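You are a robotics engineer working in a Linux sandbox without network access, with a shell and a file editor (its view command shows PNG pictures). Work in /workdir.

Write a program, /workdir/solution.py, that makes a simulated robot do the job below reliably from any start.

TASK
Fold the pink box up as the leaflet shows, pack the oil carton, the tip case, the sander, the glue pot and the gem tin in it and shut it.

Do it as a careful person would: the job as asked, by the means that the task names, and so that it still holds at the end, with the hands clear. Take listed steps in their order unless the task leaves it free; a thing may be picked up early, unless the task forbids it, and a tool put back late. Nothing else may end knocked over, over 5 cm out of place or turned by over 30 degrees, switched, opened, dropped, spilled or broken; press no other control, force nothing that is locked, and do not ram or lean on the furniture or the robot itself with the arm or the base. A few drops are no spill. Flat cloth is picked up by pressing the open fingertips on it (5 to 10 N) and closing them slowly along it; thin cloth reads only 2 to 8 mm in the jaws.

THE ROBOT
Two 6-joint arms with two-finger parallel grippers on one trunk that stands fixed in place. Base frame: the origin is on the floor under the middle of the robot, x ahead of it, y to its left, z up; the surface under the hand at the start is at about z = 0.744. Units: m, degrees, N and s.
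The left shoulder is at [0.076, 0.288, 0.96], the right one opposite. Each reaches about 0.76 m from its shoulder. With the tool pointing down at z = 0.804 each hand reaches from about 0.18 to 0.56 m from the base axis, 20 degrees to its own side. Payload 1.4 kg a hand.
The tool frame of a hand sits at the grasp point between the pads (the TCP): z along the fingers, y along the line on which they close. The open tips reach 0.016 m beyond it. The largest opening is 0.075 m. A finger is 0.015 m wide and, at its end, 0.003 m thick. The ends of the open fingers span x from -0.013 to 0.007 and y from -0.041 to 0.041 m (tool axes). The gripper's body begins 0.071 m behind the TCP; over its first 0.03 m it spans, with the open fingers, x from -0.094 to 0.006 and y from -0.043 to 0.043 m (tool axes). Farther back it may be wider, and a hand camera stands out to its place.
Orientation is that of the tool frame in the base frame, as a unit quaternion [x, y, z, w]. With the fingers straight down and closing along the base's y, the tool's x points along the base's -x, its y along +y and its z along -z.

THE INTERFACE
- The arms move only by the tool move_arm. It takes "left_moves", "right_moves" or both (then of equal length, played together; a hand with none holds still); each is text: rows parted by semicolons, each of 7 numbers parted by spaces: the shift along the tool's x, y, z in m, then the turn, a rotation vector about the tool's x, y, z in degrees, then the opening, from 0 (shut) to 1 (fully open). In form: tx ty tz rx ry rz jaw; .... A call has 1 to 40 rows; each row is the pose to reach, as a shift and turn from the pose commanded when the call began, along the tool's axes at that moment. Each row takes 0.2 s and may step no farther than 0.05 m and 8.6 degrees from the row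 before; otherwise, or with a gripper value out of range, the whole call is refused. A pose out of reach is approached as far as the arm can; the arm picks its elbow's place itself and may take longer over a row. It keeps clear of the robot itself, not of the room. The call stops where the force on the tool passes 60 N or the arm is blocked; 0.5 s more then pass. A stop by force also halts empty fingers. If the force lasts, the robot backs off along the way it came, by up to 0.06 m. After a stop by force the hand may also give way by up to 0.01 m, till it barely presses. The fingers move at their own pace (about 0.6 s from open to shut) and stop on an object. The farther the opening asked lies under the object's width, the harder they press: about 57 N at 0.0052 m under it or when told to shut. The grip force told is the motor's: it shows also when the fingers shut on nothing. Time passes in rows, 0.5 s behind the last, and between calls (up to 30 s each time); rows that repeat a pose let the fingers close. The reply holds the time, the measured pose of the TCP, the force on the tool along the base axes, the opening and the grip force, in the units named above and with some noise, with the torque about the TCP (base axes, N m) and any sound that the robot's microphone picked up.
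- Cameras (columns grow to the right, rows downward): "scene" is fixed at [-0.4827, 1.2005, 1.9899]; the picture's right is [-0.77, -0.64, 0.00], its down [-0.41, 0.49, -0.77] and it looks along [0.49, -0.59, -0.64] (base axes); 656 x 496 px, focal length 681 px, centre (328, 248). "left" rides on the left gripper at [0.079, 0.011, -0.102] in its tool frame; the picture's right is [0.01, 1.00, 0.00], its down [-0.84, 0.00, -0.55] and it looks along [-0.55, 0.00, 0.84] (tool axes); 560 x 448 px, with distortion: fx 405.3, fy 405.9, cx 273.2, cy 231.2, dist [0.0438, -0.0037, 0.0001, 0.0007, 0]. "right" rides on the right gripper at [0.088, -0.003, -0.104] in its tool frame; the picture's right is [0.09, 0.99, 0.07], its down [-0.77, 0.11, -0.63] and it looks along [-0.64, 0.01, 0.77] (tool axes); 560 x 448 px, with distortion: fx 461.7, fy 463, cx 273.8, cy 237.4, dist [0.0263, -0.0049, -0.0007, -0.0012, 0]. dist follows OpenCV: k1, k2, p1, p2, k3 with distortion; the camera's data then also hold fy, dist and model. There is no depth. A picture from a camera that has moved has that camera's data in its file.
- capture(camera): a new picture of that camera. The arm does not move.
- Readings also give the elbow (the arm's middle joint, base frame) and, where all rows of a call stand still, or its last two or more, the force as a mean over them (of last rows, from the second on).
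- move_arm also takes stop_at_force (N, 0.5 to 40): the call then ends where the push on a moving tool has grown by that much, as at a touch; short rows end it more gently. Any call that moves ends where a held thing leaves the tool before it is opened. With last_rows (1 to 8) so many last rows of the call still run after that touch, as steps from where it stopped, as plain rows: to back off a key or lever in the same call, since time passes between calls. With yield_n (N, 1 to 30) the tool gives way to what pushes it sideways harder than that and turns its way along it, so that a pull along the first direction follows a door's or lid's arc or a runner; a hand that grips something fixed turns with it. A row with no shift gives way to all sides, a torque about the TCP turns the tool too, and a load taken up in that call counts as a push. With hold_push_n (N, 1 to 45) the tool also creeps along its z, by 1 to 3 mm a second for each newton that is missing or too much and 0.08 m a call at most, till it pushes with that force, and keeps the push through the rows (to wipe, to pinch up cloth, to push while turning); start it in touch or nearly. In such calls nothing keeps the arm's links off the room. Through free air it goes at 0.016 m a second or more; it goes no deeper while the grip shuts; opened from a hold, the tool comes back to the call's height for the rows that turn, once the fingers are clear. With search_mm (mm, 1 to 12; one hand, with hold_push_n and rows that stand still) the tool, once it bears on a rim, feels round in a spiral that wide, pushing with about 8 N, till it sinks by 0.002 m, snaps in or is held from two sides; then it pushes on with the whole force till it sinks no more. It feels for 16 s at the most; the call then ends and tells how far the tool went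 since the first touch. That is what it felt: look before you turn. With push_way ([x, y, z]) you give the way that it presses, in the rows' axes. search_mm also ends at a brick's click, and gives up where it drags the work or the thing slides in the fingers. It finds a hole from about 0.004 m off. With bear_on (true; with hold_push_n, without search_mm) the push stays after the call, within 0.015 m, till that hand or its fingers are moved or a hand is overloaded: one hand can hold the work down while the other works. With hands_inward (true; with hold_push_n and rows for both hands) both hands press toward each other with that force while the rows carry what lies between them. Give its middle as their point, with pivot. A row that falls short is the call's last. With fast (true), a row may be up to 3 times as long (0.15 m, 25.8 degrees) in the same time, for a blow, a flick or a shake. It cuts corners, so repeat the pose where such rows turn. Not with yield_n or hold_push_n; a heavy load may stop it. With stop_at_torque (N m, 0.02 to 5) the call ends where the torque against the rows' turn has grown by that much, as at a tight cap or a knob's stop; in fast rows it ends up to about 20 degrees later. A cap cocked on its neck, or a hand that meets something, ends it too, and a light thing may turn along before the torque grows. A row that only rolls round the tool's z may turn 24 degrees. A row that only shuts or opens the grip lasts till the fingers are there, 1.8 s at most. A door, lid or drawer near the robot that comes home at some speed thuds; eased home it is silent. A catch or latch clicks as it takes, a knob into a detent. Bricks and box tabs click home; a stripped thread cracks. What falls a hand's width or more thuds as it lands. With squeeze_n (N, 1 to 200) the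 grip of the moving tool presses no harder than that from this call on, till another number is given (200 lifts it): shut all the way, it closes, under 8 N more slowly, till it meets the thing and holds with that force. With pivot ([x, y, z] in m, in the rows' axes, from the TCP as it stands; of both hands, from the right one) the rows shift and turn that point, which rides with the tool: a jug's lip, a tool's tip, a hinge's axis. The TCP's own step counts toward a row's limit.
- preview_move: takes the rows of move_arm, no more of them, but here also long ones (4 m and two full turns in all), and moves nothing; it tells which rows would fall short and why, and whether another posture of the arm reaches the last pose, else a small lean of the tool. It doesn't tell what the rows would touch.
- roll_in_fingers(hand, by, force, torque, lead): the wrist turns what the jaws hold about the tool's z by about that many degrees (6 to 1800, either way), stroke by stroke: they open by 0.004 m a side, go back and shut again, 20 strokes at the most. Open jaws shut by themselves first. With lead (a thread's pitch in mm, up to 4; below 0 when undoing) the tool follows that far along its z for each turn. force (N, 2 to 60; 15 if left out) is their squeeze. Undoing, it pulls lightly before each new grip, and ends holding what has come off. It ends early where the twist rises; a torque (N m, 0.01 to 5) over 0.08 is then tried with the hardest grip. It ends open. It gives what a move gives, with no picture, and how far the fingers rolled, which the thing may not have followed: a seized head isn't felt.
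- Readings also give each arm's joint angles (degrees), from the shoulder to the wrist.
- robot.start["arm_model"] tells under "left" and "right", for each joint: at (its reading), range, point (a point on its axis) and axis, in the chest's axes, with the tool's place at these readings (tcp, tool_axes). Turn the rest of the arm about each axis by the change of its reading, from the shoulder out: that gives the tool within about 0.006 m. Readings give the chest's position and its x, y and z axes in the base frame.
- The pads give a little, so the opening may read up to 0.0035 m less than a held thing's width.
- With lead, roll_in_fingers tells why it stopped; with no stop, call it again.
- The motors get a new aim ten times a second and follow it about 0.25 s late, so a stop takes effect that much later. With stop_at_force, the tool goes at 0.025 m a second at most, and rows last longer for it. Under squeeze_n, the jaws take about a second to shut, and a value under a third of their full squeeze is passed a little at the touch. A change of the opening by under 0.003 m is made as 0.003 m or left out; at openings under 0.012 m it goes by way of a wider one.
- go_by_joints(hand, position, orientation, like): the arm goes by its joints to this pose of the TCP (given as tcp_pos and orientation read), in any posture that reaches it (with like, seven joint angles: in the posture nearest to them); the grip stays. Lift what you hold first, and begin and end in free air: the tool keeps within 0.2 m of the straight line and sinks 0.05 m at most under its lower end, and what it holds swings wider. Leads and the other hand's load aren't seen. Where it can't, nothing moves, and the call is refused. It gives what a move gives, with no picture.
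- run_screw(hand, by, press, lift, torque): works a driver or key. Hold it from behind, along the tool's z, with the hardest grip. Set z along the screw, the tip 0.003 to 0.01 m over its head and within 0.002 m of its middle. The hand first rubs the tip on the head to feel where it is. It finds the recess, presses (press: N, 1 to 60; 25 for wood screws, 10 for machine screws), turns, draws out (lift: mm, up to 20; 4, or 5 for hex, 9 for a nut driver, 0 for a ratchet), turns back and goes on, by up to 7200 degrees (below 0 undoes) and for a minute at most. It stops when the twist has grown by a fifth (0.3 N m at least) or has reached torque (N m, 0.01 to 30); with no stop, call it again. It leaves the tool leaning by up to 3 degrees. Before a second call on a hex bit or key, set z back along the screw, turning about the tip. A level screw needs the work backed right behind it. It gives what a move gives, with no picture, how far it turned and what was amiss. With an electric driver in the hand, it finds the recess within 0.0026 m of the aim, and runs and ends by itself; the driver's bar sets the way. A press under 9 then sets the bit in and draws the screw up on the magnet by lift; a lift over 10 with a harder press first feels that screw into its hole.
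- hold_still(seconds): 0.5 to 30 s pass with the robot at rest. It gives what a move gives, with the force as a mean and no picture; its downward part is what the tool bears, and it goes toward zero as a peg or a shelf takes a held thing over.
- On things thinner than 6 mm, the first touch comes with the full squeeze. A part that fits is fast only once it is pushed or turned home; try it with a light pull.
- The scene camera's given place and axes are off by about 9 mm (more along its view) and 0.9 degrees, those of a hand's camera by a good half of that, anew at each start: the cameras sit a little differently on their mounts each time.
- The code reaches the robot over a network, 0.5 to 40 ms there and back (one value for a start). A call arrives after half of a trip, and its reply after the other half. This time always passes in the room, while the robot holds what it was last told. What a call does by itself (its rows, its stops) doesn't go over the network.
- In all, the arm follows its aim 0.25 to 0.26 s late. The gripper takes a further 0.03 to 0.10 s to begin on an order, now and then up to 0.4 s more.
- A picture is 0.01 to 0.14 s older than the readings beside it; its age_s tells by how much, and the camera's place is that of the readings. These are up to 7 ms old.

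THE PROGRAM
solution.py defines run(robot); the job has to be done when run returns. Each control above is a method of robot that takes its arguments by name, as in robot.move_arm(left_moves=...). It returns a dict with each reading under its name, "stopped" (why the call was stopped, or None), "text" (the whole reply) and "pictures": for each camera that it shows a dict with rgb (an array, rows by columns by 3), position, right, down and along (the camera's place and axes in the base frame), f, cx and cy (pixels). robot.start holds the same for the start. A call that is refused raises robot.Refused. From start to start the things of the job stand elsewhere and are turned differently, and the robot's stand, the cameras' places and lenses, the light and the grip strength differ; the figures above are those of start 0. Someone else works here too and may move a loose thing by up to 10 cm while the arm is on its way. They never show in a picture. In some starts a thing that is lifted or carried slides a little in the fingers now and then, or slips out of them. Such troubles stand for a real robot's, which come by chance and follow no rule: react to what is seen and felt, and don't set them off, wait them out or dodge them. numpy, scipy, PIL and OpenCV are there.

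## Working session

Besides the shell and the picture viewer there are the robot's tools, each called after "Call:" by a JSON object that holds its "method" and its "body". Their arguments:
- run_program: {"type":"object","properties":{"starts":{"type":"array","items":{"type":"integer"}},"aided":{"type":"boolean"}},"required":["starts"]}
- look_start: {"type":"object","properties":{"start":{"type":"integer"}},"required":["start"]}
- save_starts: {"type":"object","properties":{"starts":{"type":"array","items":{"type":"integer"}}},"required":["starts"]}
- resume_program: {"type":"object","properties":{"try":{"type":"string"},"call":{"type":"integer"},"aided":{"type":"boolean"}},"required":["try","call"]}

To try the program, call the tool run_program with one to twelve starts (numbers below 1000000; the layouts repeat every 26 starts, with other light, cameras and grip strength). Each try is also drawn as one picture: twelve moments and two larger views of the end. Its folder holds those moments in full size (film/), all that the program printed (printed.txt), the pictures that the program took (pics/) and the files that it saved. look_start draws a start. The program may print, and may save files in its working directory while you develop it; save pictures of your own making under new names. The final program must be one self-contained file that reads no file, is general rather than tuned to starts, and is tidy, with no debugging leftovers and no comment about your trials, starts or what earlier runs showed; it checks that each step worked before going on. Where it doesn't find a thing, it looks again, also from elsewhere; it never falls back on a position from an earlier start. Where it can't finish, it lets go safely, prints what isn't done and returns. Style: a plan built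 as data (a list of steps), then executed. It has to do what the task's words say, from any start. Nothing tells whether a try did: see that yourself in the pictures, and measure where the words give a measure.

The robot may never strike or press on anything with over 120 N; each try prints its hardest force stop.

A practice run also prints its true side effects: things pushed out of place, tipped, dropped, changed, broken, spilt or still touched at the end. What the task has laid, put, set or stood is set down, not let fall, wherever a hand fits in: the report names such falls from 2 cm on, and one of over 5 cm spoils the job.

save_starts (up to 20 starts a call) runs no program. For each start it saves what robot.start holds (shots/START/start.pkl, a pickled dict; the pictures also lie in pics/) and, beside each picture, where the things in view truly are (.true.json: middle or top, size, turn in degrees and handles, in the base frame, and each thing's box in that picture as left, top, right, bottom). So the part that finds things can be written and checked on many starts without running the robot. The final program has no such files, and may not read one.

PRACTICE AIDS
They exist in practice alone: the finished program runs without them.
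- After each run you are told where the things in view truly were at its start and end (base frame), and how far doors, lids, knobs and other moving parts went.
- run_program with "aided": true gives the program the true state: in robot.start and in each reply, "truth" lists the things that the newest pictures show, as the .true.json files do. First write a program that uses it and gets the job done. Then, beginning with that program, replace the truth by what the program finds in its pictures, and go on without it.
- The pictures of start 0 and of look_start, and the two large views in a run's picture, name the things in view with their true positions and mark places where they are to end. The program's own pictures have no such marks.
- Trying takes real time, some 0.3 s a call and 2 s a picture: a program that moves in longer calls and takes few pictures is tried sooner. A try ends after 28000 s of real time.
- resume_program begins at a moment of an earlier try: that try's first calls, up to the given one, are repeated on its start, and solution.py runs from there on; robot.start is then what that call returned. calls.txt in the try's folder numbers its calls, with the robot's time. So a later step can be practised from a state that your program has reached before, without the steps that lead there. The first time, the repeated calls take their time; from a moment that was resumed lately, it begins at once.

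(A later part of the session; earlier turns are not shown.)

```bash
cd /workdir && ls src dev && wc -l src/* && cat src/c_rig.py
```

```text
dev:
B.py
L.sh
L0.py
O.py
S.py
V.py
Z.py
cam0.py
dry.py
e1.py
e10.py
e11.py
e12.py
e13.py
e14.py
e15.py
e16.py
e17.py
e18.py
e19.py
e2.py
e20.py
e21.py
e22.py
e23.py
e24.py
e25.py
e26.py
e27.py
e28.py
e29.py
e3.py
e30.py
e4.py
e5.py
e6.py
e60.py
e61.py
e62.py
e7.py
e8.py
e9.py
ed.py
end.py
fit0.py
h.py
kin.py
lib0.py
mk.py
mk.sh
mont.py
show.sh
sum.sh
tail.py
worlds.pkl
x0.py
x1.py
x2.py

src:
a_head.py
b_arm.py
c_rig.py
d_box.py
e_plan.py
f_view.py
g_eyes.py
h_find.py
i_strokes.py
j_job.py
k_fold.py
l_pack.py
m_shut.py
z_run.py
    66 src/a_head.py
   113 src/b_arm.py
   210 src/c_rig.py
   140 src/d_box.py
   161 src/e_plan.py
   107 src/f_view.py
   181 src/g_eyes.py
   199 src/h_find.py
   226 src/i_strokes.py
   150 src/j_job.py
   327 src/k_fold.py
   159 src/l_pack.py
   105 src/m_shut.py
    46 src/z_run.py
  2190 total
@dataclass
class Aim:
    """Where a point of the tool is to be, and the force with which it is to push there.

    While a move is being chosen, places and axes are stacks: one entry for each candidate."""

    at: np.ndarray
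    axes: np.ndarray
    jaw: float = 0.0
    force: np.ndarray = field(default_factory=lambda: np.zeros(3))
    point: np.ndarray = field(default_factory=TIP.copy)

    def about(self, point):
        return replace(self, at=self.at + self.axes @ (point - self.point), point=point)

    def shifted(self, by):
        return replace(self, at=self.at + by, force=np.zeros(3))

    def carried(self, old, new):
        """The same aim at a box that has since been moved."""
        turn = rot(Z, new.turn - old.turn)
        return replace(self, at=new.origin + (self.at - old.origin) @ turn.T, axes=turn @ self.axes)

    def pick(self, index):
        return replace(self, at=self.at[index] if self.at.ndim > 1 else self.at, axes=self.axes[index])

    @property
    def pose(self):
        return self.at - self.axes @ self.point, self.axes


class Rig:
    """Both arms, commanded by aims in the base frame."""

    FRICTION = np.array([0.1, 0.5, 0.25, 0.3, 0.2, 0.3])  # degrees by which a joint trails

    def __init__(self, robot):
        self.robot, self.reply = robot, robot.start
        self.arm = {h: Arm(robot.start, h) for h in HANDS}
        self.offset = {h: np.zeros(6) for h in HANDS}  # true joint angles less their readings
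        self.sent = {h: self.reading(h) for h in HANDS}
        self.lead = {h: np.zeros(6) for h in HANDS}
        self.aim = {h: Aim(self.where(h), self.axes(h), 1.0) for h in HANDS}
        self.squeeze, self.clicks = 200, 0
        self.adrift = False  # after a stop, the poses that the robot counts from are known only roughly

    def reading(self, hand):
        return (np.array(self.reply[hand + "_tcp_pos"]),
                Rotation.from_quat(self.reply[hand + "_orientation"]).as_matrix())

    def joints(self, hand):
        arm, (tcp, axes) = self.arm[hand], self.reading(hand)
        q = arm.inverse(tcp + arm.shift, axes)[0]
        return q + arm.sag(q)

    def axes(self, hand):
        return self.arm[hand].forward(self.joints(hand) + self.offset[hand])[1]

    def where(self, hand, point=TIP):
        tcp, axes = self.arm[hand].forward(self.joints(hand) + self.offset[hand])
        return tcp + axes @ point

    def gap(self, hand):
        return self.reply[hand + "_gripper_width"]

    def course(self, hand, first, last, rows):
        """Poses to command on the straight way between two aims."""
        arm, first = self.arm[hand], first.about(last.point)
        s = np.linspace(0, 1, rows + 1)[:, None]
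        at = first.at + s * (last.at - first.at)
        axes = first.axes @ unrotvec(s * rotvec(first.axes.T @ last.axes))
        q = arm.inverse(at - axes @ last.point, axes)[0]
        return self.command(hand, q, arm.strain(q, at, first.force + s * (last.force - first.force)),
                            first.jaw + s[:, 0] * (last.jaw - first.jaw))

    def command(self, hand, q, strain, jaws):
        """Poses to command so that the joints, soft and with friction, pass through these angles."""
        steps, q = np.diff(q, axis=0), (q + strain)[1:]
        for k, step in enumerate(steps):
            self.lead[hand] = np.clip(self.lead[hand] + 2 * step, -self.FRICTION, self.FRICTION)
            q[k] += self.lead[hand]
        return list(zip(*self.commanded(hand, q), jaws[1:]))

    def commanded(self, hand, q):
        """The pose to ask for, so that the joints' aims are truly these angles."""
        arm = self.arm[hand]
        q = q - arm.sag(q) - self.offset[hand]
        tcp, axes = arm.forward(np.clip(q, arm.limits[:, 0] + 0.5, arm.limits[:, 1] - 0.5))
        return tcp - arm.shift, axes

    def travel(self, route, aims):
        """Take the arms through rows of joint angles (left, then right) to these aims."""
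        if self.adrift:
            self.anchor()
        poses = {h: self.command(h, route[:, HANDS.index(h)], 0, [a.jaw] * len(route)) for h, a in aims.items()}
        self.aim.update(aims)
        self.send(poses)

    def move(self, aims, speed=0.08, rows=1):
        """Take each hand through its aim or list of aims, in at least so many rows for each."""
        ways = {h: a if isinstance(a, list) else [a] for h, a in aims.items()}
        poses = {h: [] for h in ways}
        for k in range(max(map(len, ways.values()))):
            ends = {h: way[min(k, len(way) - 1)] for h, way in ways.items()}
            need = [rows]
            for h, end in ends.items():
                now = self.aim[h].about(end.point)
                need += [np.linalg.norm(end.at - now.at) / (0.2 * speed),
                         np.degrees(np.linalg.norm(rotvec(now.axes.T @ end.axes))) / 7.5,
                         np.linalg.norm(end.force - now.force) / 5]
            for h, end in ends.items():
                poses[h] += self.course(h, self.aim[h], end, int(np.ceil(max(need))))
                self.aim[h] = end
        self.send(poses)

    def settle(self, hand, aims):
        """Go through these aims, making up in free air for what the joints' friction leaves. Returns the last miss."""
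        offset = np.zeros(3)
        for aim in aims:
            offset[2] = 0
            for _ in range(4):
                self.move({hand: replace(aim, at=aim.at + offset)}, 0.04, 3)
                miss = aim.at - self.where(hand, aim.point)
                if aim.force.any() or abs(miss).max() < 0.0025:
                    break
                offset = np.clip(offset + 0.7 * miss, -0.008, 0.008)
        return miss

    def insist(self, hand, aims):
        """Go through these aims, pushing harder or softer till the hand truly gets to each.

        What it needs more along one aim's push, it needs along the next one's too."""
        extra, most = np.zeros(3), np.array([5, 5, 15])
        for before, aim in zip(aims[:1] + aims, aims):
            extra = np.clip(extra @ unit(before.force) * unit(aim.force), -most, most)
            for _ in range(9):
                self.move({hand: replace(aim, force=aim.force + extra)}, 0.06, 3)
                miss = aim.at - self.where(hand, aim.point)
                extra = np.clip(extra + miss * [150, 150, 300 if miss[2] < 0 else 150], -most, most)
                if abs(miss).max() < 0.004:
                    break

    def spell(self, hand, poses):
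        """Rows of text for poses; the rotation vectors run on smoothly beyond half a turn."""
        (origin, axes), last, rows = self.sent[hand], np.zeros(3), []
        for place, turned, jaw in poses:
            turn = np.degrees(rotvec(axes.T @ turned))
            last = min(turn, turn - 360 * turn / max(np.linalg.norm(turn), 1e-9), key=lambda t: np.linalg.norm(t - last))
            rows.append(" ".join(f"{v:.5f}" for v in (*(place - origin) @ axes, *last, jaw)))
        return "; ".join(rows)

    def allows(self, route, ways, spare=0.0):
        """Whether the robot's own check lets the arms take this route and then these ways, with room to spare to its body."""
        moves = {}
        for h, way in ways.items():
            q = [*route[np.unique(np.linspace(1, len(route) - 1, 40 - len(way)).astype(int)), HANDS.index(h)],
                 *(self.arm[h].led(replace(aim, at=aim.at - spare * X)) for aim in way)]
            moves[h + "_moves"] = self.spell(h, [(*self.commanded(h, row), way[0].jaw) for row in q])
        try:
            return "fall short" not in self.robot.preview_move(**moves)["text"]
        except self.robot.Refused:
            return False

    def send(self, poses):
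        """Play commanded poses, split so that no row and no call is too long."""
        count = max(map(len, poses.values()))
        rows, before = [], dict(self.sent)
        for row in zip(*(poses.get(h, [(*self.sent[h], self.aim[h].jaw)] * count) for h in HANDS)):
            row = dict(zip(HANDS, row))
            steps = {h: (p - before[h][0], rotvec(before[h][1].T @ r)) for h, (p, r, _) in row.items()}
            parts = 1 + int(max(max(np.linalg.norm(d) / 0.049, np.degrees(np.linalg.norm(t)) / 8.4)
                                for d, t in steps.values()))
            for s in np.arange(1, parts + 1) / parts:
                rows.append({h: (before[h][0] + s * d, before[h][1] @ unrotvec(s * t), row[h][2])
                             for h, (d, t) in steps.items()})
            before = row
        for k in range(0, len(rows), 40):
            moves = {h + "_moves": self.spell(h, [row[h] for row in rows[k:k + 40]]) for h in HANDS}
            self.reply = self.robot.move_arm(**moves, squeeze_n=self.squeeze)
            self.sent = {h: pose[:2] for h, pose in rows[k:k + 40][-1].items()}
            self.clicks += self.reply["text"].count("click")
            if self.reply["stopped"] or "out of reach" in self.reply["text"]:
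                return self.carry_on(rows[k:])

    def carry_on(self, rows):
        """After a call that ended early: go on if only the card has left the fingers."""
        why = self.reply["stopped"] or "a pose was out of reach"
        harmless = re.search(r"row (\d+).*left the tool", why)
        self.sent, self.adrift = {h: self.reading(h) for h in HANDS}, True
        if not harmless:
            self.relax()
            raise Failed(why)
        self.send({h: [row[h] for row in rows[int(harmless[1]) - 1:]] for h in HANDS})

    def anchor(self):
        """Command the last poses outright."""
        with suppress(self.robot.Refused):
            for h, (place, axes) in self.sent.items():
                self.reply = self.robot.go_by_joints(hand=h, position=place.tolist(), like=self.reply[h + "_joint angles"],
                                                     orientation=Rotation.from_matrix(axes).as_quat().tolist())
            self.adrift = False

    def relax(self):
        """Command both hands to where they are."""
        self.sent = {h: self.reading(h) for h in HANDS}
        self.aim = {h: Aim(self.where(h), self.axes(h), min(self.gap(h) / OPENING, 1)) for h in HANDS}
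        self.anchor()

    def wait(self, seconds):
        self.reply = self.robot.hold_still(seconds=seconds)
```

```bash
cd /workdir && cat src/l_pack.py
```

```text
GOODS = ("oil carton", "tip case", "sander", "glue pot", "gem tin")
# Places on the floor (mm) that leave room for the fingers, the wings and the flap.
CUBOID_SLOTS = [(29, -41, 0), (29, 37, 0), (-21, 40, 0)]
TIN_SLOTS = [(-21, -21, 0), (-21, -62, 0)]


def free_slots(job, good):
    slots = np.array(TIN_SLOTS if good.round else CUBOID_SLOTS) / 1000
    taken = sum((other.block.distance(slots) < 0.01 for other in job.packed.values()), np.zeros(len(slots)))
    return slots[taken == taken.min()] + CARD / 2 * Z


def floor_at(job, place):
    place = np.r_[place[:2], job.box.origin[2]]
    on_board, in_box = (block.distance(place) < 0.001 for block in (job.planner.obstacles["board"], job.box.slab("floor")))
    return job.planner.table + (CARD if in_box else BOARD * on_board)


def in_box_axes(job, good):
    return replace(good, origin=(good.origin - job.box.origin) @ rot(Z, job.box.turn),
                   turn=0 if good.round else good.turn - job.box.turn)


def tick_off(job):
    """Count as packed what lies in the box, clear of where the wings and the flap come down."""
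    for name, good in list(job.goods.items()):
        u, v, _ = in_box_axes(job, good).corners.T
        if -0.058 < u.min() and u.max() < 0.08 and abs(v).max() < 0.089:
            job.packed[name] = in_box_axes(job, forget(job, name))


def note(job, goods):
    job.goods |= goods
    job.planner.obstacles |= {name: good.block for name, good in goods.items()}
    return goods


def sight(job, views):
    """Note the unpacked goods that the views show, and return them. On the pink floor, hues can deceive."""
    def possible(name, good):
        if name in job.packed or any(other.near(in_box_axes(job, good)) for other in job.packed.values()):
            return False
        return name in job.carried or job.box.slab("floor").distance(good.origin) > 0.01

    return note(job, {name: good for view in views for name, good in find_goods(view, partial(floor_at, job))
                      if possible(name, good)})


def forget(job, name):
    del job.planner.obstacles[name]
    return job.goods.pop(name)


def seek(job, name, *first):
    """Look for a thing: at the given places, then on and around the board and the box."""
    board, box = job.planner.obstacles["board"], job.box.origin
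    board.high[2] = BOARD  # from now on each thing on it is kept clear of singly
    around = [board.shift + board.turn @ (x, y, 0) for x, y in ((0, 0), (0.13, 0), (-0.13, 0), (0, 0.1), (0, -0.1))]
    for place, swing in zip((*first, *around, (board.shift + box) / 2, box), cycle((-30, 10))):
        with suppress(Failed):
            if name in sight(job, job.pictures([box, place], swing, 78)[:2]):
                return tick_off(job)
    raise Failed(f"the {name} is nowhere to be seen")


def effort(job, good):
    """The cost of the best way to pick a thing up."""
    return min(job.planner.rate(picking(h, good), repeat(job.box), 1)[1][0] for h in HANDS)


def rake(job, name):
    """Rake a thing over the board to where it is easier to pick up. Tells whether that was worth while."""
    def trouble(by):
        way = good.corners + np.linspace(0.3, 1, 4)[:, None, None] * by
        room = min([other.block.distance(way).mean(0).min() for other in job.goods.values()], default=1)
        moved = replace(good, origin=good.origin + by)
        return effort(job, moved) + 0.4 * shortfall(max(room, 0), 0.015) + 50 * max(board.distance(moved.origin + 0.3 * by), 0)

    board, now, good = job.planner.obstacles["board"], effort(job, job.goods[name]), forget(job, name)
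    length, turn = grid((0.04, 0.07), np.arange(0, 360, 30) + good.turn)
    shifts = length[:, None] * rot(Z, turn)[:, :, 0]
    troubles = np.array([trouble(by) for by in shifts])
    note(job, {name: good})
    strokes = [raking(h, name, good, shifts[k], troubles[k] - troubles.min()) for k in np.argsort(troubles)[:8] for h in HANDS]
    choice = job.cheapest(([job.box] * 5, [stroke, job.viewer(OTHER[stroke.hand], job.box.origin, 5)]) for stroke in strokes)
    if troubles.min() + choice[0] / 2 + 0.3 > now:
        return False
    hand, way, _ = job.engage(choice)
    forget(job, name)
    job.rig.settle(hand, way[1:])
    seek(job, name, way[3].at)
    return True


@contextmanager
def carrying(job, hand):
    """If a move fails, lower what the hand holds before it is let go."""
    try:
        yield
    except Failed:
        aim = job.rig.aim[hand].about(TIP)
        if job.rig.gap(hand) > 0.012:
            job.rig.move({hand: replace(aim.shifted((floor_at(job, aim.at) + 0.01 - aim.at[2]) * Z), jaw=0)}, 0.04)
        raise


def stow(job, name):
    """Take a thing with a light grip, set it down in its slot and see where it lies."""
    def draft(box, hand):
        return [box] * 8, [packing(hand, planned, box, free_slots(job, planned)), job.viewer(OTHER[hand], box.origin, 8)]

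    rig, planned = job.rig, job.goods[name]
    hand, way, _ = job.engage(job.stand(draft, (0.34, 0.04, -25)))
    box = job.box
    job.glance()
    forget(job, name)
    if name not in sight(job, [job.eyes.take(hand)]):
        before, job.unseen[name] = job.unseen.get(name), planned
        if not (before and before.near(planned)):
            raise Failed(f"the {name} is not to be seen from close by")
        note(job, {name: planned})  # a look from elsewhere has shown that it does lie here
    good = job.goods[name]
    if not good.near(planned):
        raise Failed(f"the {name} is not where it was")
    good = replace(forget(job, name), turn=planned.turn + wrap(good.turn - planned.turn, 180))
    _, above, hover, grasp, lifted = (aim.carried(planned, good) for aim in way[:5])
    over, low, laid = (replace(aim.carried(box, job.box), jaw=0) for aim in way[5:])

    rig.squeeze = 7
    rig.move({hand: above})
    if rig.settle(hand, [hover, grasp])[2] < -0.006:
        raise Failed(f"the fingers do not get down beside the {name}")
    rig.move({hand: [replace(rig.aim[hand], jaw=0)] * 2}, rows=8)
    job.expect(hand, 0.018, 0.045, f"the fingers missed the {name}")
    job.carried.add(name)
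    with carrying(job, hand):
        rig.move({hand: replace(lifted, jaw=0)})
        rig.travel(job.planner.route({hand: over}, job.box)[0], {hand: over})
        job.expect(hand, 0.012, 0.045, f"the {name} has slipped out")
        rig.settle(hand, [low, replace(laid, force=-Z)])
    jaw = (rig.gap(hand) + 0.012) / OPENING
    rig.move({hand: [replace(rig.aim[hand], jaw=jaw), replace(over, jaw=jaw)]}, rows=5)
    rig.squeeze = 200
    seek(job, name, job.box.origin, laid.at)


def pack(job, name):
    """A thing that is hard to get at waits for the easier ones, or is raked to a better place."""
    for missing in (other for other in GOODS if other not in job.goods | job.packed):
        with suppress(Failed):
            seek(job, missing)
    if name not in job.packed and job.goods:
        efforts = {other: effort(job, good) for other, good in job.goods.items()}
        first = name if efforts.get(name, 1) < 0.7 else min(efforts, key=efforts.get)
        if efforts[first] < 0.7 or not rake(job, first):
            stow(job, first)
    return name in job.packed
```

```bash
cd /workdir && cat src/j_job.py src/k_fold.py
```

```text
class Job:
    """What is known of the work, and the doings that all steps share."""

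    def __init__(self, robot):
        self.rig = Rig(robot)
        self.eyes, self.planner = Eyes(self.rig), Planner(self.rig)
        self.box = Box(np.array([0.4, 0.15, TABLE]), 0)  # where to look first
        self.goods = {}  # where each thing to pack was last seen
        self.unseen = {}  # where a close look has failed to show a thing
        self.carried = set()  # things that a hand has held, and that may so be in the box
        self.packed = {}  # where each packed thing lies, in the box's own axes
        self.begun = []  # hands and joint angles with which the latest move began
        self.achieved = set()

    @property
    def loose(self):
        """The creases that are bent, and not locked by the front wall's tabs."""
        locked = LOCKED if "front wall" in self.achieved else ()
        return [name for name, angle in self.box.angles.items() if abs(angle) > 3 and name not in locked]

    def choose(self, boxes, strokes):
        """Cost, route and ways of the best pair of candidates that the robot's own check allows."""
        for cost, ways in islice(self.planner.ranking(boxes, strokes), 7):
            route, price = self.planner.route({h: way[0] for h, way in ways.items()}, boxes[0])
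            if price < 2 and all(self.rig.allows(route, ways, spare) for spare in (0.005, 0)):
                return cost, route, ways
        return np.inf, None, None

    def engage(self, choice):
        """Bring the hands to the beginnings of the chosen ways."""
        _, route, ways = choice
        if not ways:
            raise Failed("the hands find no room")
        self.begun = list(zip(HANDS, route[-1]))
        self.rig.travel(route, {h: way[0] for h, way in ways.items()})
        return next(iter(ways)), *ways.values()

    def cheapest(self, drafts):
        return min((self.choose(*draft) for draft in drafts), key=lambda choice: choice[0])

    def viewer(self, hand, target, count=1, swing=0, dip=60):
        return viewing(hand, self.eyes.mount[hand], target, swing - 50 * SIGN[hand], count, dip)

    def pictures(self, targets, swing=0, dip=60):
        self.engage(self.choose([self.box], [self.viewer(h, target, 1, swing, dip) for h, target in zip(HANDS, targets)]))
        return [self.eyes.take(camera) for camera in Eyes.CAMERAS]

    def adopt(self, box, share):
        if share > Eyes.ENOUGH:
            self.box, self.planner.table = box, box.origin[2] - CARD / 2
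        return share > Eyes.ENOUGH

    def look(self, *creases):
        """Find the box's place and the angles of these creases, from elsewhere if need be."""
        best = 0
        for swing, wanted in ((0, 0.7), (30, Eyes.SURE), (-30, Eyes.ENOUGH)):
            middles = [self.box.place(name, PANELS[name].outline.mean(0)) for name in creases]
            targets, views = [np.mean([self.box.rim.mean(0), *middles * 3], 0)] * 2, []
            if "inner wall" in creases:  # which may stand edge-on to the usual views
                views += self.pictures(targets, 20 - swing, 38)
            views += self.pictures(targets, swing)
            box = self.eyes.search(views, self.eyes.relocate(views[-3:], self.box) if swing else self.box, creases)
            box, share = self.eyes.fit(views, box, sorted({*creases, *self.loose}))
            if share > best - 0.05 and self.adopt(box, share):
                best = max(best, share)
            if best > wanted:
                return
        raise Failed("the box is not to be made out")

    def glance(self, *creases):
        """Follow a small shift of the box and the folding of these creases, with the hands where they are."""
        views, box = [self.eyes.take(camera) for camera in Eyes.CAMERAS], self.box
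        for name in creases:
            box = self.eyes.scan(views, box, name)
        if not self.adopt(*self.eyes.fit(views, box, sorted({*creases, *self.loose}), (20, 12, 8, 5, 3))):
            raise Failed("the box is not where it was")
        if np.abs(self.box.rim - box.rim).max() > 0.04:
            raise Failed("the box has moved")

    def stand(self, draft, station):
        """Choose how to do a move. If it can't be done well here, first shift the box toward the station."""
        choice = self.cheapest(draft(self.box, h) for h in HANDS)
        least, goal = choice[0] + self.planner.overhang(self.box.origin) - 0.5, None
        for count, box in enumerate(self.planner.stations(self.box, station) if least > 0.5 else ()):
            cost = self.cheapest(draft(box, h) for h in HANDS)[0]
            if cost < least:
                least, goal = cost, box
            if least < 0.6 + 0.1 * count:
                break
        if goal:
            self.shift(goal)
            return self.cheapest(draft(self.box, h) for h in HANDS * 2)
        return choice

    def shift(self, goal):
        """Move the box: by a side if one stands, else with fingertips on its floor."""
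        path = self.planner.path(self.box, goal)[0]
        boxes = [path[0]] * 2 + path + [path[-1]] * 2
        strokes = [gripping(h, boxes, side_grip(side), [0.45] * 2 + [0] * len(path) + [0.45] * 2)
                   for h in HANDS for side in self.box.standing]
        hand, way, _ = self.engage(self.cheapest(
            (boxes, [stroke, self.viewer(OTHER[stroke.hand], self.box.origin, len(boxes))])
            for stroke in strokes or [sliding(h, boxes) for h in HANDS]))
        self.rig.move({hand: way[1:3]}, rows=4)
        self.rig.move({hand: [aim.shifted(0.004 * Z) if strokes else aim for aim in way[2:-2]]}, 0.06)
        self.rig.move({hand: way[-3:]}, rows=3)
        self.box = goal
        self.look()

    @contextmanager
    def holding(self, draft, station):
        """One hand holds the box while the other does a move. Gives that hand, its way and the holder's.

        The draft makes the box's states and both hands' strokes from a box and the working hand."""
        hand, way, hold = self.engage(self.stand(draft, station))
        planned = self.box
        self.rig.move({OTHER[hand]: hold[1:4]}, 0.06, 4)
        self.glance()
        way, hold = ([aim.carried(planned, self.box) for aim in aims] for aims in (way, hold))
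        yield hand, way, hold
        self.rig.move({OTHER[hand]: hold[2::-1]}, rows=3)

    def let_go(self):
        """Open what grips and draw both hands back along their fingers."""
        rig = self.rig
        rig.relax()
        rig.squeeze, top = 200, self.box.rim[:, 2].max() + 0.03
        opened = {h: replace(aim, jaw=min(1, aim.jaw + 0.25)) for h, aim in rig.aim.items()}
        with suppress(Failed):
            rig.move(opened, rows=3)
            rig.move({h: backed(aim, 0.06 * (aim.at[2] < top)) for h, aim in opened.items()})
        rig.relax()

    def expect(self, hand, least, most, complaint):
        if not least < self.rig.gap(hand) < most:
            raise Failed(complaint)

    def recover(self, subject):
        """Let go, and see what has become of the box before the hands go elsewhere."""
        self.planner.shunned += self.begun
        self.let_go()
        creases = [name for name in PANELS if name in subject]
        for chain in (FRONT, BACK):
            if any(chain[0] in lineage(name) for name in creases):
                creases = dict.fromkeys((*chain, *creases))
        for see in (self.glance, self.look) if "blank" in self.achieved else ():
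            with suppress(Failed):
                see(*creases)


MIDDLE = [(u, v, 0) for u in (-40, 0, 40) for v in (-60, -30, 0, 30, 60)]  # places to pin the floor


def survey(job, _):
    """Find the blank and what stands around it, and learn the cameras' errors from its outline."""
    eyes, planner = job.eyes, job.planner
    eyes.level.clear()
    views = [eyes.take("scene")]
    planner.obstacles |= find_leaflet(views, TABLE) or {}
    for swing, x in ((-20, 0.42), (-60, 0.5)):
        views += job.pictures([(x, 0.15, TABLE), (x, -0.2, TABLE)], swing, 65)
    score, blank = find_blank(views)
    if score < 0.5:
        raise Failed("no blank in sight")
    job.box = blank
    for shots in (((0, 60), (35, 75), (-35, 75)), ((45, 50), (-45, 50))):
        close = [view for shot in shots for view in job.pictures([job.box.origin] * 2, *shot)]
        eyes.learn_levels(close, job.box, (50, 25))
        blank, shown = face_blank(close, job.box)
        if not job.adopt(*eyes.fit(close, blank, (), (30, 30, 20, 12, 8, 5, 3, 3), shown)):
            raise Failed("the blank's outline is unclear")
        eyes.learn_levels(close, job.box)
        views += close
    for hand in HANDS:
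        eyes.see_fingertips(hand, [view for view in views if view.camera == hand])
    job.look()
    for view in views:
        eyes.seat(view, eyes.known[eyes.errors(view.camera)])
        eyes.tint(view)
    board, leaflet = find_board(views, planner.table), find_leaflet(views[::3][:3], planner.table)
    if not board or not leaflet:
        raise Failed("board or leaflet not in sight")
    planner.obstacles = {"board": board, **leaflet, **find_towel(views, job.box)}
    planner.edge = find_edge(views, job.box)
    return True


def catch_draft(name, box, hand):
    """Two strokes at a side's edge, one for when it lies flat and one for when it has risen a little."""
    def rows(tilt, push):
        return [Row((-58, 50), tilt, 45), Row((-58, 13), tilt, 45), Row((-58, 0), tilt, 45, (0, -3.5)),
                Row((-50, 0), tilt, 45, (1, -0.7)), Row((-46, 0), tilt, 45, (2.5, -0.7)),
                Row((-46, 0), tilt, 45, (5, -2)), Row((-46, 0), tilt, 45, (push, -4)),
                *(Row((-46, rise), tilt, 45, (push, 0)) for rise in (11, 18, 25, 32)),
                Row((-39, 24), tilt, 45), Row((-68, 34), 25, 45)]

    stroke = across(hand, box, name, rows(8, 16) + rows(22, 15), (), (-20, -10, 0, 10, 20))
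    hold = pinning(OTHER[hand], box, len(stroke.aims), 26, np.outer((-60, -40, -20, 10), PANELS[name].way))
    hold.aims = [replace(pin, force=pin.force - 0.5 * (1 - Z) * aim.force) for pin, aim in zip(hold.aims, stroke.aims)]
    return [box] * len(stroke.aims), [stroke, hold]


def catch_side(job, name):
    """Catch a flat side's edge with a fingertip and prise it up. Each stroke lets the next get deeper under it."""
    with job.holding(partial(catch_draft, name), (0.37, 0.07, 0)) as (hand, way, hold):
        planned = job.box
        for _ in range(4):
            part = slice(0, 13) if job.box.angles[name] < 2 else slice(13, 26)
            aims = [aim.carried(planned, job.box) for aim in way[part]]
            job.rig.move({hand: aims[:3]}, 0.06)
            level = (job.rig.where(hand) - aims[2].at) * Z
            job.rig.move({hand: [replace(aim, at=aim.at + level) for aim in aims[3:]], OTHER[hand]: hold[part][3:]}, rows=3)
            job.glance(name)
            if job.box.angles[name] > 20:
                break
    job.look(name)


def sweep_side(job, name):
    """Push a raised side well past upright and keep it there, so that it springs back to upright."""
    def arc(angle, push=0, radius=36.5):
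        place, normal = riding([angle], [radius], 4)
        return Row(place, 30, 0, push * normal)

    def draft(box, hand):
        rows = [Row((-66, 60), 30), Row((-62, 6), 30), arc(15), *map(arc, (45, 70, 90, 110, 130), (1.5, 2.5, 4, 5.5, 7)),
                arc(148, 15), *(arc(angle, 0, 38.5) for angle in (135, 110, 90, 70)), Row((-25, 90), 30)]
        boxes = [box.folded({name: angle}) for angle in [box.angles[name]] * 4 + [70, 90, 110, 130, 148, 135, 110, 90, 85, 85]]
        return boxes, [across(hand, box, name, rows, (), range(-30, 31, 10)),
                       pinning(OTHER[hand], box, len(rows), 26, np.outer((10, -20, -50), PANELS[name].way))]

    with job.holding(draft, (0.37, 0.07, 0)) as (hand, way, _):
        job.rig.move({hand: way[:3]}, 0.06)
        job.rig.insist(hand, way[3:8])
        job.rig.move({hand: way[8]}, 0.06)
        job.rig.wait(8)
        job.rig.move({hand: way[9:]})
    ears = [ear for ear in PANELS if PANELS[ear].parent == name]
    job.box = job.box.folded({name: 85, **dict.fromkeys(ears, -12)})
    job.look(name, *ears)


def fold_sides(job, _):
    """First prise up what is in easy reach; once a side stands, the box can be moved by it."""
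    costs = {name: job.cheapest(catch_draft(name, job.box, h) for h in HANDS)[0] for name in SIDES if job.box.angles[name] <= 20}
    easy = [name for name, cost in costs.items() if cost < 1]
    raised = [name for name in SIDES if 20 < job.box.angles[name] <= 76]
    if easy:
        catch_side(job, easy[-1])
    elif raised:
        sweep_side(job, raised[0])
    elif costs:
        catch_side(job, min(costs, key=costs.get))
    return all(job.box.angles[name] > 76 for name in SIDES)


def swung(box, name, angles, leans):
    """States of the box with a tab at these angles, and the lid leaning forward by so much more."""
    return [box.folded({name: angle}).nudged([0, 0, 0, 0.65 * lean, 0.35 * lean], BACK) for angle, lean in zip(angles, leans)]


def roll_tab(job, name, peak, station, leans=(0, 0)):
    """Take a tab by its faces and turn it about its crease; the lid may lean at the peak and at the end."""
    now, rest = job.box.angles[name], 83 if name in SIDES else 0.58 * peak + 2
    angles = [now] * 2 + [*np.linspace(now, peak, 5), (peak + rest) / 2] + [rest] * 3
    leans = [0, 0, *np.linspace(0, leans[0], 5), np.mean(leans)] + [leans[1]] * 3

    def draft(box, hand):
        boxes = swung(box, name, angles, leans)
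        return boxes, [gripping(hand, boxes, tab_grip(name), [0.45] * 2 + [0] * 7 + [0.4] * 2),
                       pinning(OTHER[hand], box, len(boxes), 15, MIDDLE)]

    with job.holding(draft, station) as (hand, way, _):
        job.rig.move({hand: way[:3]}, rows=4)
        job.expect(hand, 0.001, 0.0035, "the fingers missed the " + name)
        job.rig.move({hand: way[3:7]}, 0.06, 4)
        job.rig.wait(peak / 16)
        job.rig.move({hand: way[7:]}, rows=3)
    job.box = job.box.folded({name: rest})


def crimp_tab(job, name, draft, seconds, station):
    """Pinch a half-folded tab flat on its parent, so that it springs back to square."""
    with job.holding(draft, station) as (hand, way, _):
        job.rig.move({hand: way[:3]}, 0.06)
        job.rig.move({hand: way[3:-5]}, 0.06, 2 * seconds)
        job.rig.move({hand: replace(way[-5], jaw=0)}, rows=4 + 5 * seconds)
        both = 0.0033 < job.rig.gap(hand) < 0.007
        job.rig.move({hand: way[-4:]}, rows=2)
    job.box = job.box.folded({name: 90} if both else {})
    job.look(*[name] * (not both))
    return both


def fold_ear(job, name):
    """The side is kept from leaning in, or the ear would catch in the floor's crease."""
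    rows = [(12, 14, 0, 0), (12, 14, 0, 0), (0, 12, 1, 0), (0, 6, 1.5, 0), (0, 4, 1.8, 0),
            (0, 0, 0.8, 0), (0, 2, 0, 0), (0, 3, 0, 0), (5, 12, 0, 0), (5, 12, 0, 0)]
    side, station = PANELS[name].parent, (0.45, 0.07, 0)

    def draft(box, hand):
        now = min(box.angles[name], 80)
        boxes = [box.folded({name: angle, side: upright}) for angle, upright in zip(
            (now, now, (now + 95) / 2, 95, 125, 150, 140, 110, 80, 80), [85] * 6 + [92] * 4)]
        return boxes, [crimping(hand, boxes, tab_grip(name), rows, 0.7), pinning(OTHER[hand], box, len(rows), 15, MIDDLE)]

    if job.box.angles[side] > 91:
        roll_tab(job, side, 78, station)
        job.look(name)
    if job.box.angles[name] < 28:
        roll_tab(job, name, 70, station)
        job.look()
    return crimp_tab(job, name, draft, 2, station)


def fold_wing(job, name):
    """The lid is floppy: the finger behind it leans it on the other hand, so that it can't slip away."""
    rows = [(12, 10, 0, 36), (12, 10, 0, 36), (-2, 8, 0, 36), (0, 0.1, 0, 36), (0, 0.1, 0.7, 34), (0, 0.1, 1.7, 32),
            (0, 0.1, 3.5, 26), (0, 1, 6, 14), (0, 0, 4, 0), (0, 2, 0, 0), (0, 3, 0, 0), (5, 12, 0, 0), (5, 12, 0, 0)]
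    sign = SIGN[name.split()[0]]

    def draft(box, hand):
        now, upright = min(box.angles[name], 80), 90 - sum(box.angles[crease] for crease in BACK)
        boxes = swung(box, name, (now, now, now, now, now / 2 + 43, 86, 103, 125, 150, 140, 110, 94, 94),
                      np.r_[0, 0, 0, np.add([26, 29, 31, 29, 24, 18, 12, 7, 4, 4], upright)])
        return boxes, [crimping(hand, boxes, Grip(name, [(190, sign * 117, 0)], -125 * sign, 35), rows),
                       propping(OTHER[hand], box.folded(dict.fromkeys(BACK, 45)), boxes[3], len(rows), 18)]

    if job.box.angles[name] < 50:
        roll_tab(job, name, 106, (0.38, 0.08, 5 * sign), (0, 14))
        job.look(*BACK)
    return job.box.angles[name] > 88 or crimp_tab(job, name, draft, 4, (0.36, 0.1, 20 * sign))


def front_draft(rows, box, hand):
    """One hand clamps a side while the other works across the front wall."""
    boxes = [box] * 3 + [box.folded(dict.fromkeys(LOCKED, 90))] * (len(rows) - 3)
    return boxes, [across(hand, box, "front wall", rows, FRONT + FRONT_EARS, range(-45, 46, 15), (-15, 0, 15), (-0.02, 0, 0.02)),
                   clamping(OTHER[hand], boxes, side_grip(OTHER[hand], (10, 0)), 15)]


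def raise_front(job):
    """Tip the box by its side to get a fingertip under the front's edge, then sweep that up."""
    def edge(angle, push, depth, tilt):
        return Row(riding([angle], [102.5], 0)[0] + [2 + depth * np.tan(np.radians(tilt)), -depth], tilt, 70, (push, 0))

    rows = [Row((-118, 70), 18, 70), Row((-116, 3), 18, 70), Row((-100, 1), 18, 70, (1, 0)), Row((-95, 1), 18, 70, (3, 0)),
            edge(14, 4, 20, 18), edge(20, 4.5, 20, 18), edge(30, 4.5, 20, 18), edge(45, 3.5, 20, 18), edge(60, 3, 20, 15),
            edge(75, 2, 20, 15), edge(88, 2, 24, 15), edge(60, 0, 24, 15), edge(35, 0, 15, 15), Row((-100, 100), 15, 70)]
    with job.holding(partial(front_draft, rows), (0.47, 0.08, 0)) as (hand, way, hold):
        job.rig.move({OTHER[hand]: hold[3].shifted(0.05 * Z)}, 0.06)
        job.rig.move({hand: way[:4]}, 0.06, 3)
        job.rig.move({OTHER[hand]: hold[3]}, 0.06)
        job.rig.move({hand: way[4:]}, 0.06, 3)
    job.box = job.box.folded({"front wall": 42})


def lock_front(job):
    """Roll the inner wall over the ears, pinch the double wall and press it home till its tabs click."""
    raised, bent = job.box.angles["front wall"], job.box.angles["wall top"] + job.box.angles["inner wall"]

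    def inner(wall, bend, push, off=1.5):
        """The inner finger rides on the inner wall; as that comes level, the outer one drops behind the front wall."""
        wall, bend = max(wall, raised), max(bend, bent)
        place, normal = riding([wall, 0.8 * bend, 0.2 * bend], [48, 6.7, 31], off)
        tilt, gap, inward = (np.interp(bend, (26, 62, 76, 88, 96, 108, 122), values) for values in (
            (20, 20, 16, 15, 14, 14, 14), (0, 65, 65, 60, 46, 44, 42), (0, 0, 0, 0.7, 0.9, 2, 2)))
        return Row(place - [3 - 1.5 * inward, 0], tilt, gap, push * normal + [inward, 0], 1)

    def rising(wall, push, off=1.5):
        """An inner wall that is already bent would catch on the sides if it were pushed: then push the front wall."""
        place, normal = riding([max(wall, raised)], [38], off)
        return inner(wall, wall / 10, push, off) if bent < 60 else Row(place, 20, 75 if wall < 80 else 46, push * normal)

    def pinch(tilt, gap, place):
        return Row(place, tilt, gap, finger=1)

    first, bends = rising(0, 0, off=22), [bend for bend in (26, 42, 58, 74, 88, 96, 108, 122) if bend > min(bent, 105) - 10]
    rolling = [replace(first, place=first.place + [-15, 55]), first, rising(0, 1), rising(65, 1.5), rising(77, 2),
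               rising(87, 2.5), *(inner(91, bend, 2.5 + (bend - bent) / 30) for bend in bends)]
    rows = [*rolling, pinch(0, 0, (8, 27)), pinch(-10, 35, (27, 17)), pinch(-10, 0, (2, 19)), pinch(-1, 0, (3, 21)),
            pinch(0, 75, (30, 27)), pinch(0, 75, (30, 90))]
    rig, clicks = job.rig, job.rig.clicks
    with job.holding(partial(front_draft, rows), (0.47, 0.08, 0)) as (hand, way, _):
        rig.insist(hand, way[:-6])
        rig.move({hand: way[-6:-2]}, 0.06, 8)
    if 0.005 < rig.gap(hand) < 0.018 and np.linalg.norm(rig.where(hand) - way[-3].at) < 0.018:
        seat_front(job, hand, way[-4:-2], clicks)
    rig.move({hand: way[-2:]}, rows=3)
    return rig.clicks > clicks


def seat_front(job, hand, pinch, clicks):
    """One hand rocks the double wall in a light pinch while the other presses on its top, harder and harder."""
    rig, other = job.rig, OTHER[hand]
    box = job.box.folded(dict.fromkeys(LOCKED, 90))
    *_, press = job.engage(job.choose([box] * 4, [staying(hand, pinch[-1], 4, LOCKED), seating(other, box)]))
    rig.squeeze = 12
    rig.settle(other, press[1:3])
    for share in (0.55, 0.8, 1, 1):
        rig.move({other: replace(rig.aim[other], force=share * press[-1].force)}, rows=3)
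        rig.move({hand: pinch}, 0.06, 5)
    if rig.clicks > clicks:
        rig.move({hand: replace(pinch[-1], jaw=0.3)}, rows=20)
    rig.move({other: press[2::-1]})
    rig.squeeze = 200


def fold_front(job, name):
    def raised():
        return sum(job.box.angles[crease] for crease in FRONT) > 25

    if not raised():
        raise_front(job)
        job.look(*FRONT)
    if raised() and lock_front(job):
        job.achieved.add(name)
        job.box = job.box.folded(dict.fromkeys(LOCKED, 90))
    job.look(*FRONT * (name not in job.achieved))
    return name in job.achieved


def raise_back(job):
    """Lift the tray to get fingertips under a wing, and carry the back wall and the lid up on them."""
    def draft(box, hand):
        lifted = replace(box, origin=box.origin + 0.07 * Z)
        states = [(18, 0), (18, 0), (35, 10), (60, 10), (88, 12), (91, 25), (91, 38), (75, 35), (50, 25), (50, 25)]
        boxes = [box] * 4 + [lifted] * 3 + [box.folded({"back wall": wall, "lid": lid}) for wall, lid in states]
        hold = clamping(OTHER[hand], boxes, front_grip(OTHER[hand]), 12)
        hold.aims[4:8] = [aim.shifted(0) for aim in hold.aims[4:8]]
        stroke = sweeping(hand, [lifted] * 4 + boxes[4:], hand + " wing", [(u, SIGN[hand] * 100, 0) for u in (230, 200)],
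                          [0] * 7 + [1, 2, 4, 2, 2, 4, 3, 0, 0, 0], [0.035] * 6 + [0.03] + [0] * 10)
        for k in (0, 1, 2, 3, 4, -1):
            stroke.aims[k] = backed(stroke.aims[k], 0.07)
        return boxes, [stroke, hold]

    with job.holding(draft, (0.35, 0.1, 0)) as (hand, way, hold):
        job.rig.move({hand: way[4:14], OTHER[hand]: hold[4:14]}, rows=4)
        job.rig.wait(4)
        job.rig.move({hand: way[14:]}, rows=4)
    job.box = job.box.folded({"back wall": 46, "lid": 22})


def crease_lid(job):
    """Take a wing by its edge and bend the lid with it, so that the lid stays upright."""
    def draft(box, hand):
        states = [(55, 40), (55, 65), (52, 88), (50, 48), (50, 48), (50, 48)]
        boxes = [box] * 3 + [box.folded({"back wall": wall, "lid": lid}) for wall, lid in states]
        grip = Grip(hand + " wing", [(u, SIGN[hand] * 105, 0) for u in (215, 235, 195)], -90 * SIGN[hand], touches=("lid",))
        return boxes, [gripping(hand, boxes, grip, [0.6] * 2 + [0] * 5 + [0.4] * 2),
                       clamping(OTHER[hand], boxes, front_grip(OTHER[hand]), 8)]

    with job.holding(draft, (0.37, 0.1, 0)) as (hand, way, _):
        job.rig.move({hand: way[:3]}, rows=4)
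        job.expect(hand, 0.001, 0.0035, "the fingers missed the wing")
        job.rig.move({hand: way[3:6]}, 0.06, 4)
        job.rig.wait(4)
        job.rig.move({hand: way[6:]}, rows=3)
    job.box = job.box.folded({"back wall": 49, "lid": 44})


def fold_back(job, name):
    if job.box.angles[name] < 25:
        raise_back(job)
        job.look(name, "lid")
    if job.box.angles[name] >= 25:
        crease_lid(job)
        job.look(name, "lid")
    return job.box.angles[name] + job.box.angles["lid"] > 78


def fold_flap(job, name):
    roll_tab(job, name, 115, (0.39, 0.1, 5), (-40, 0))
    job.look(*BACK, name)
    return job.box.angles[name] > 45
```

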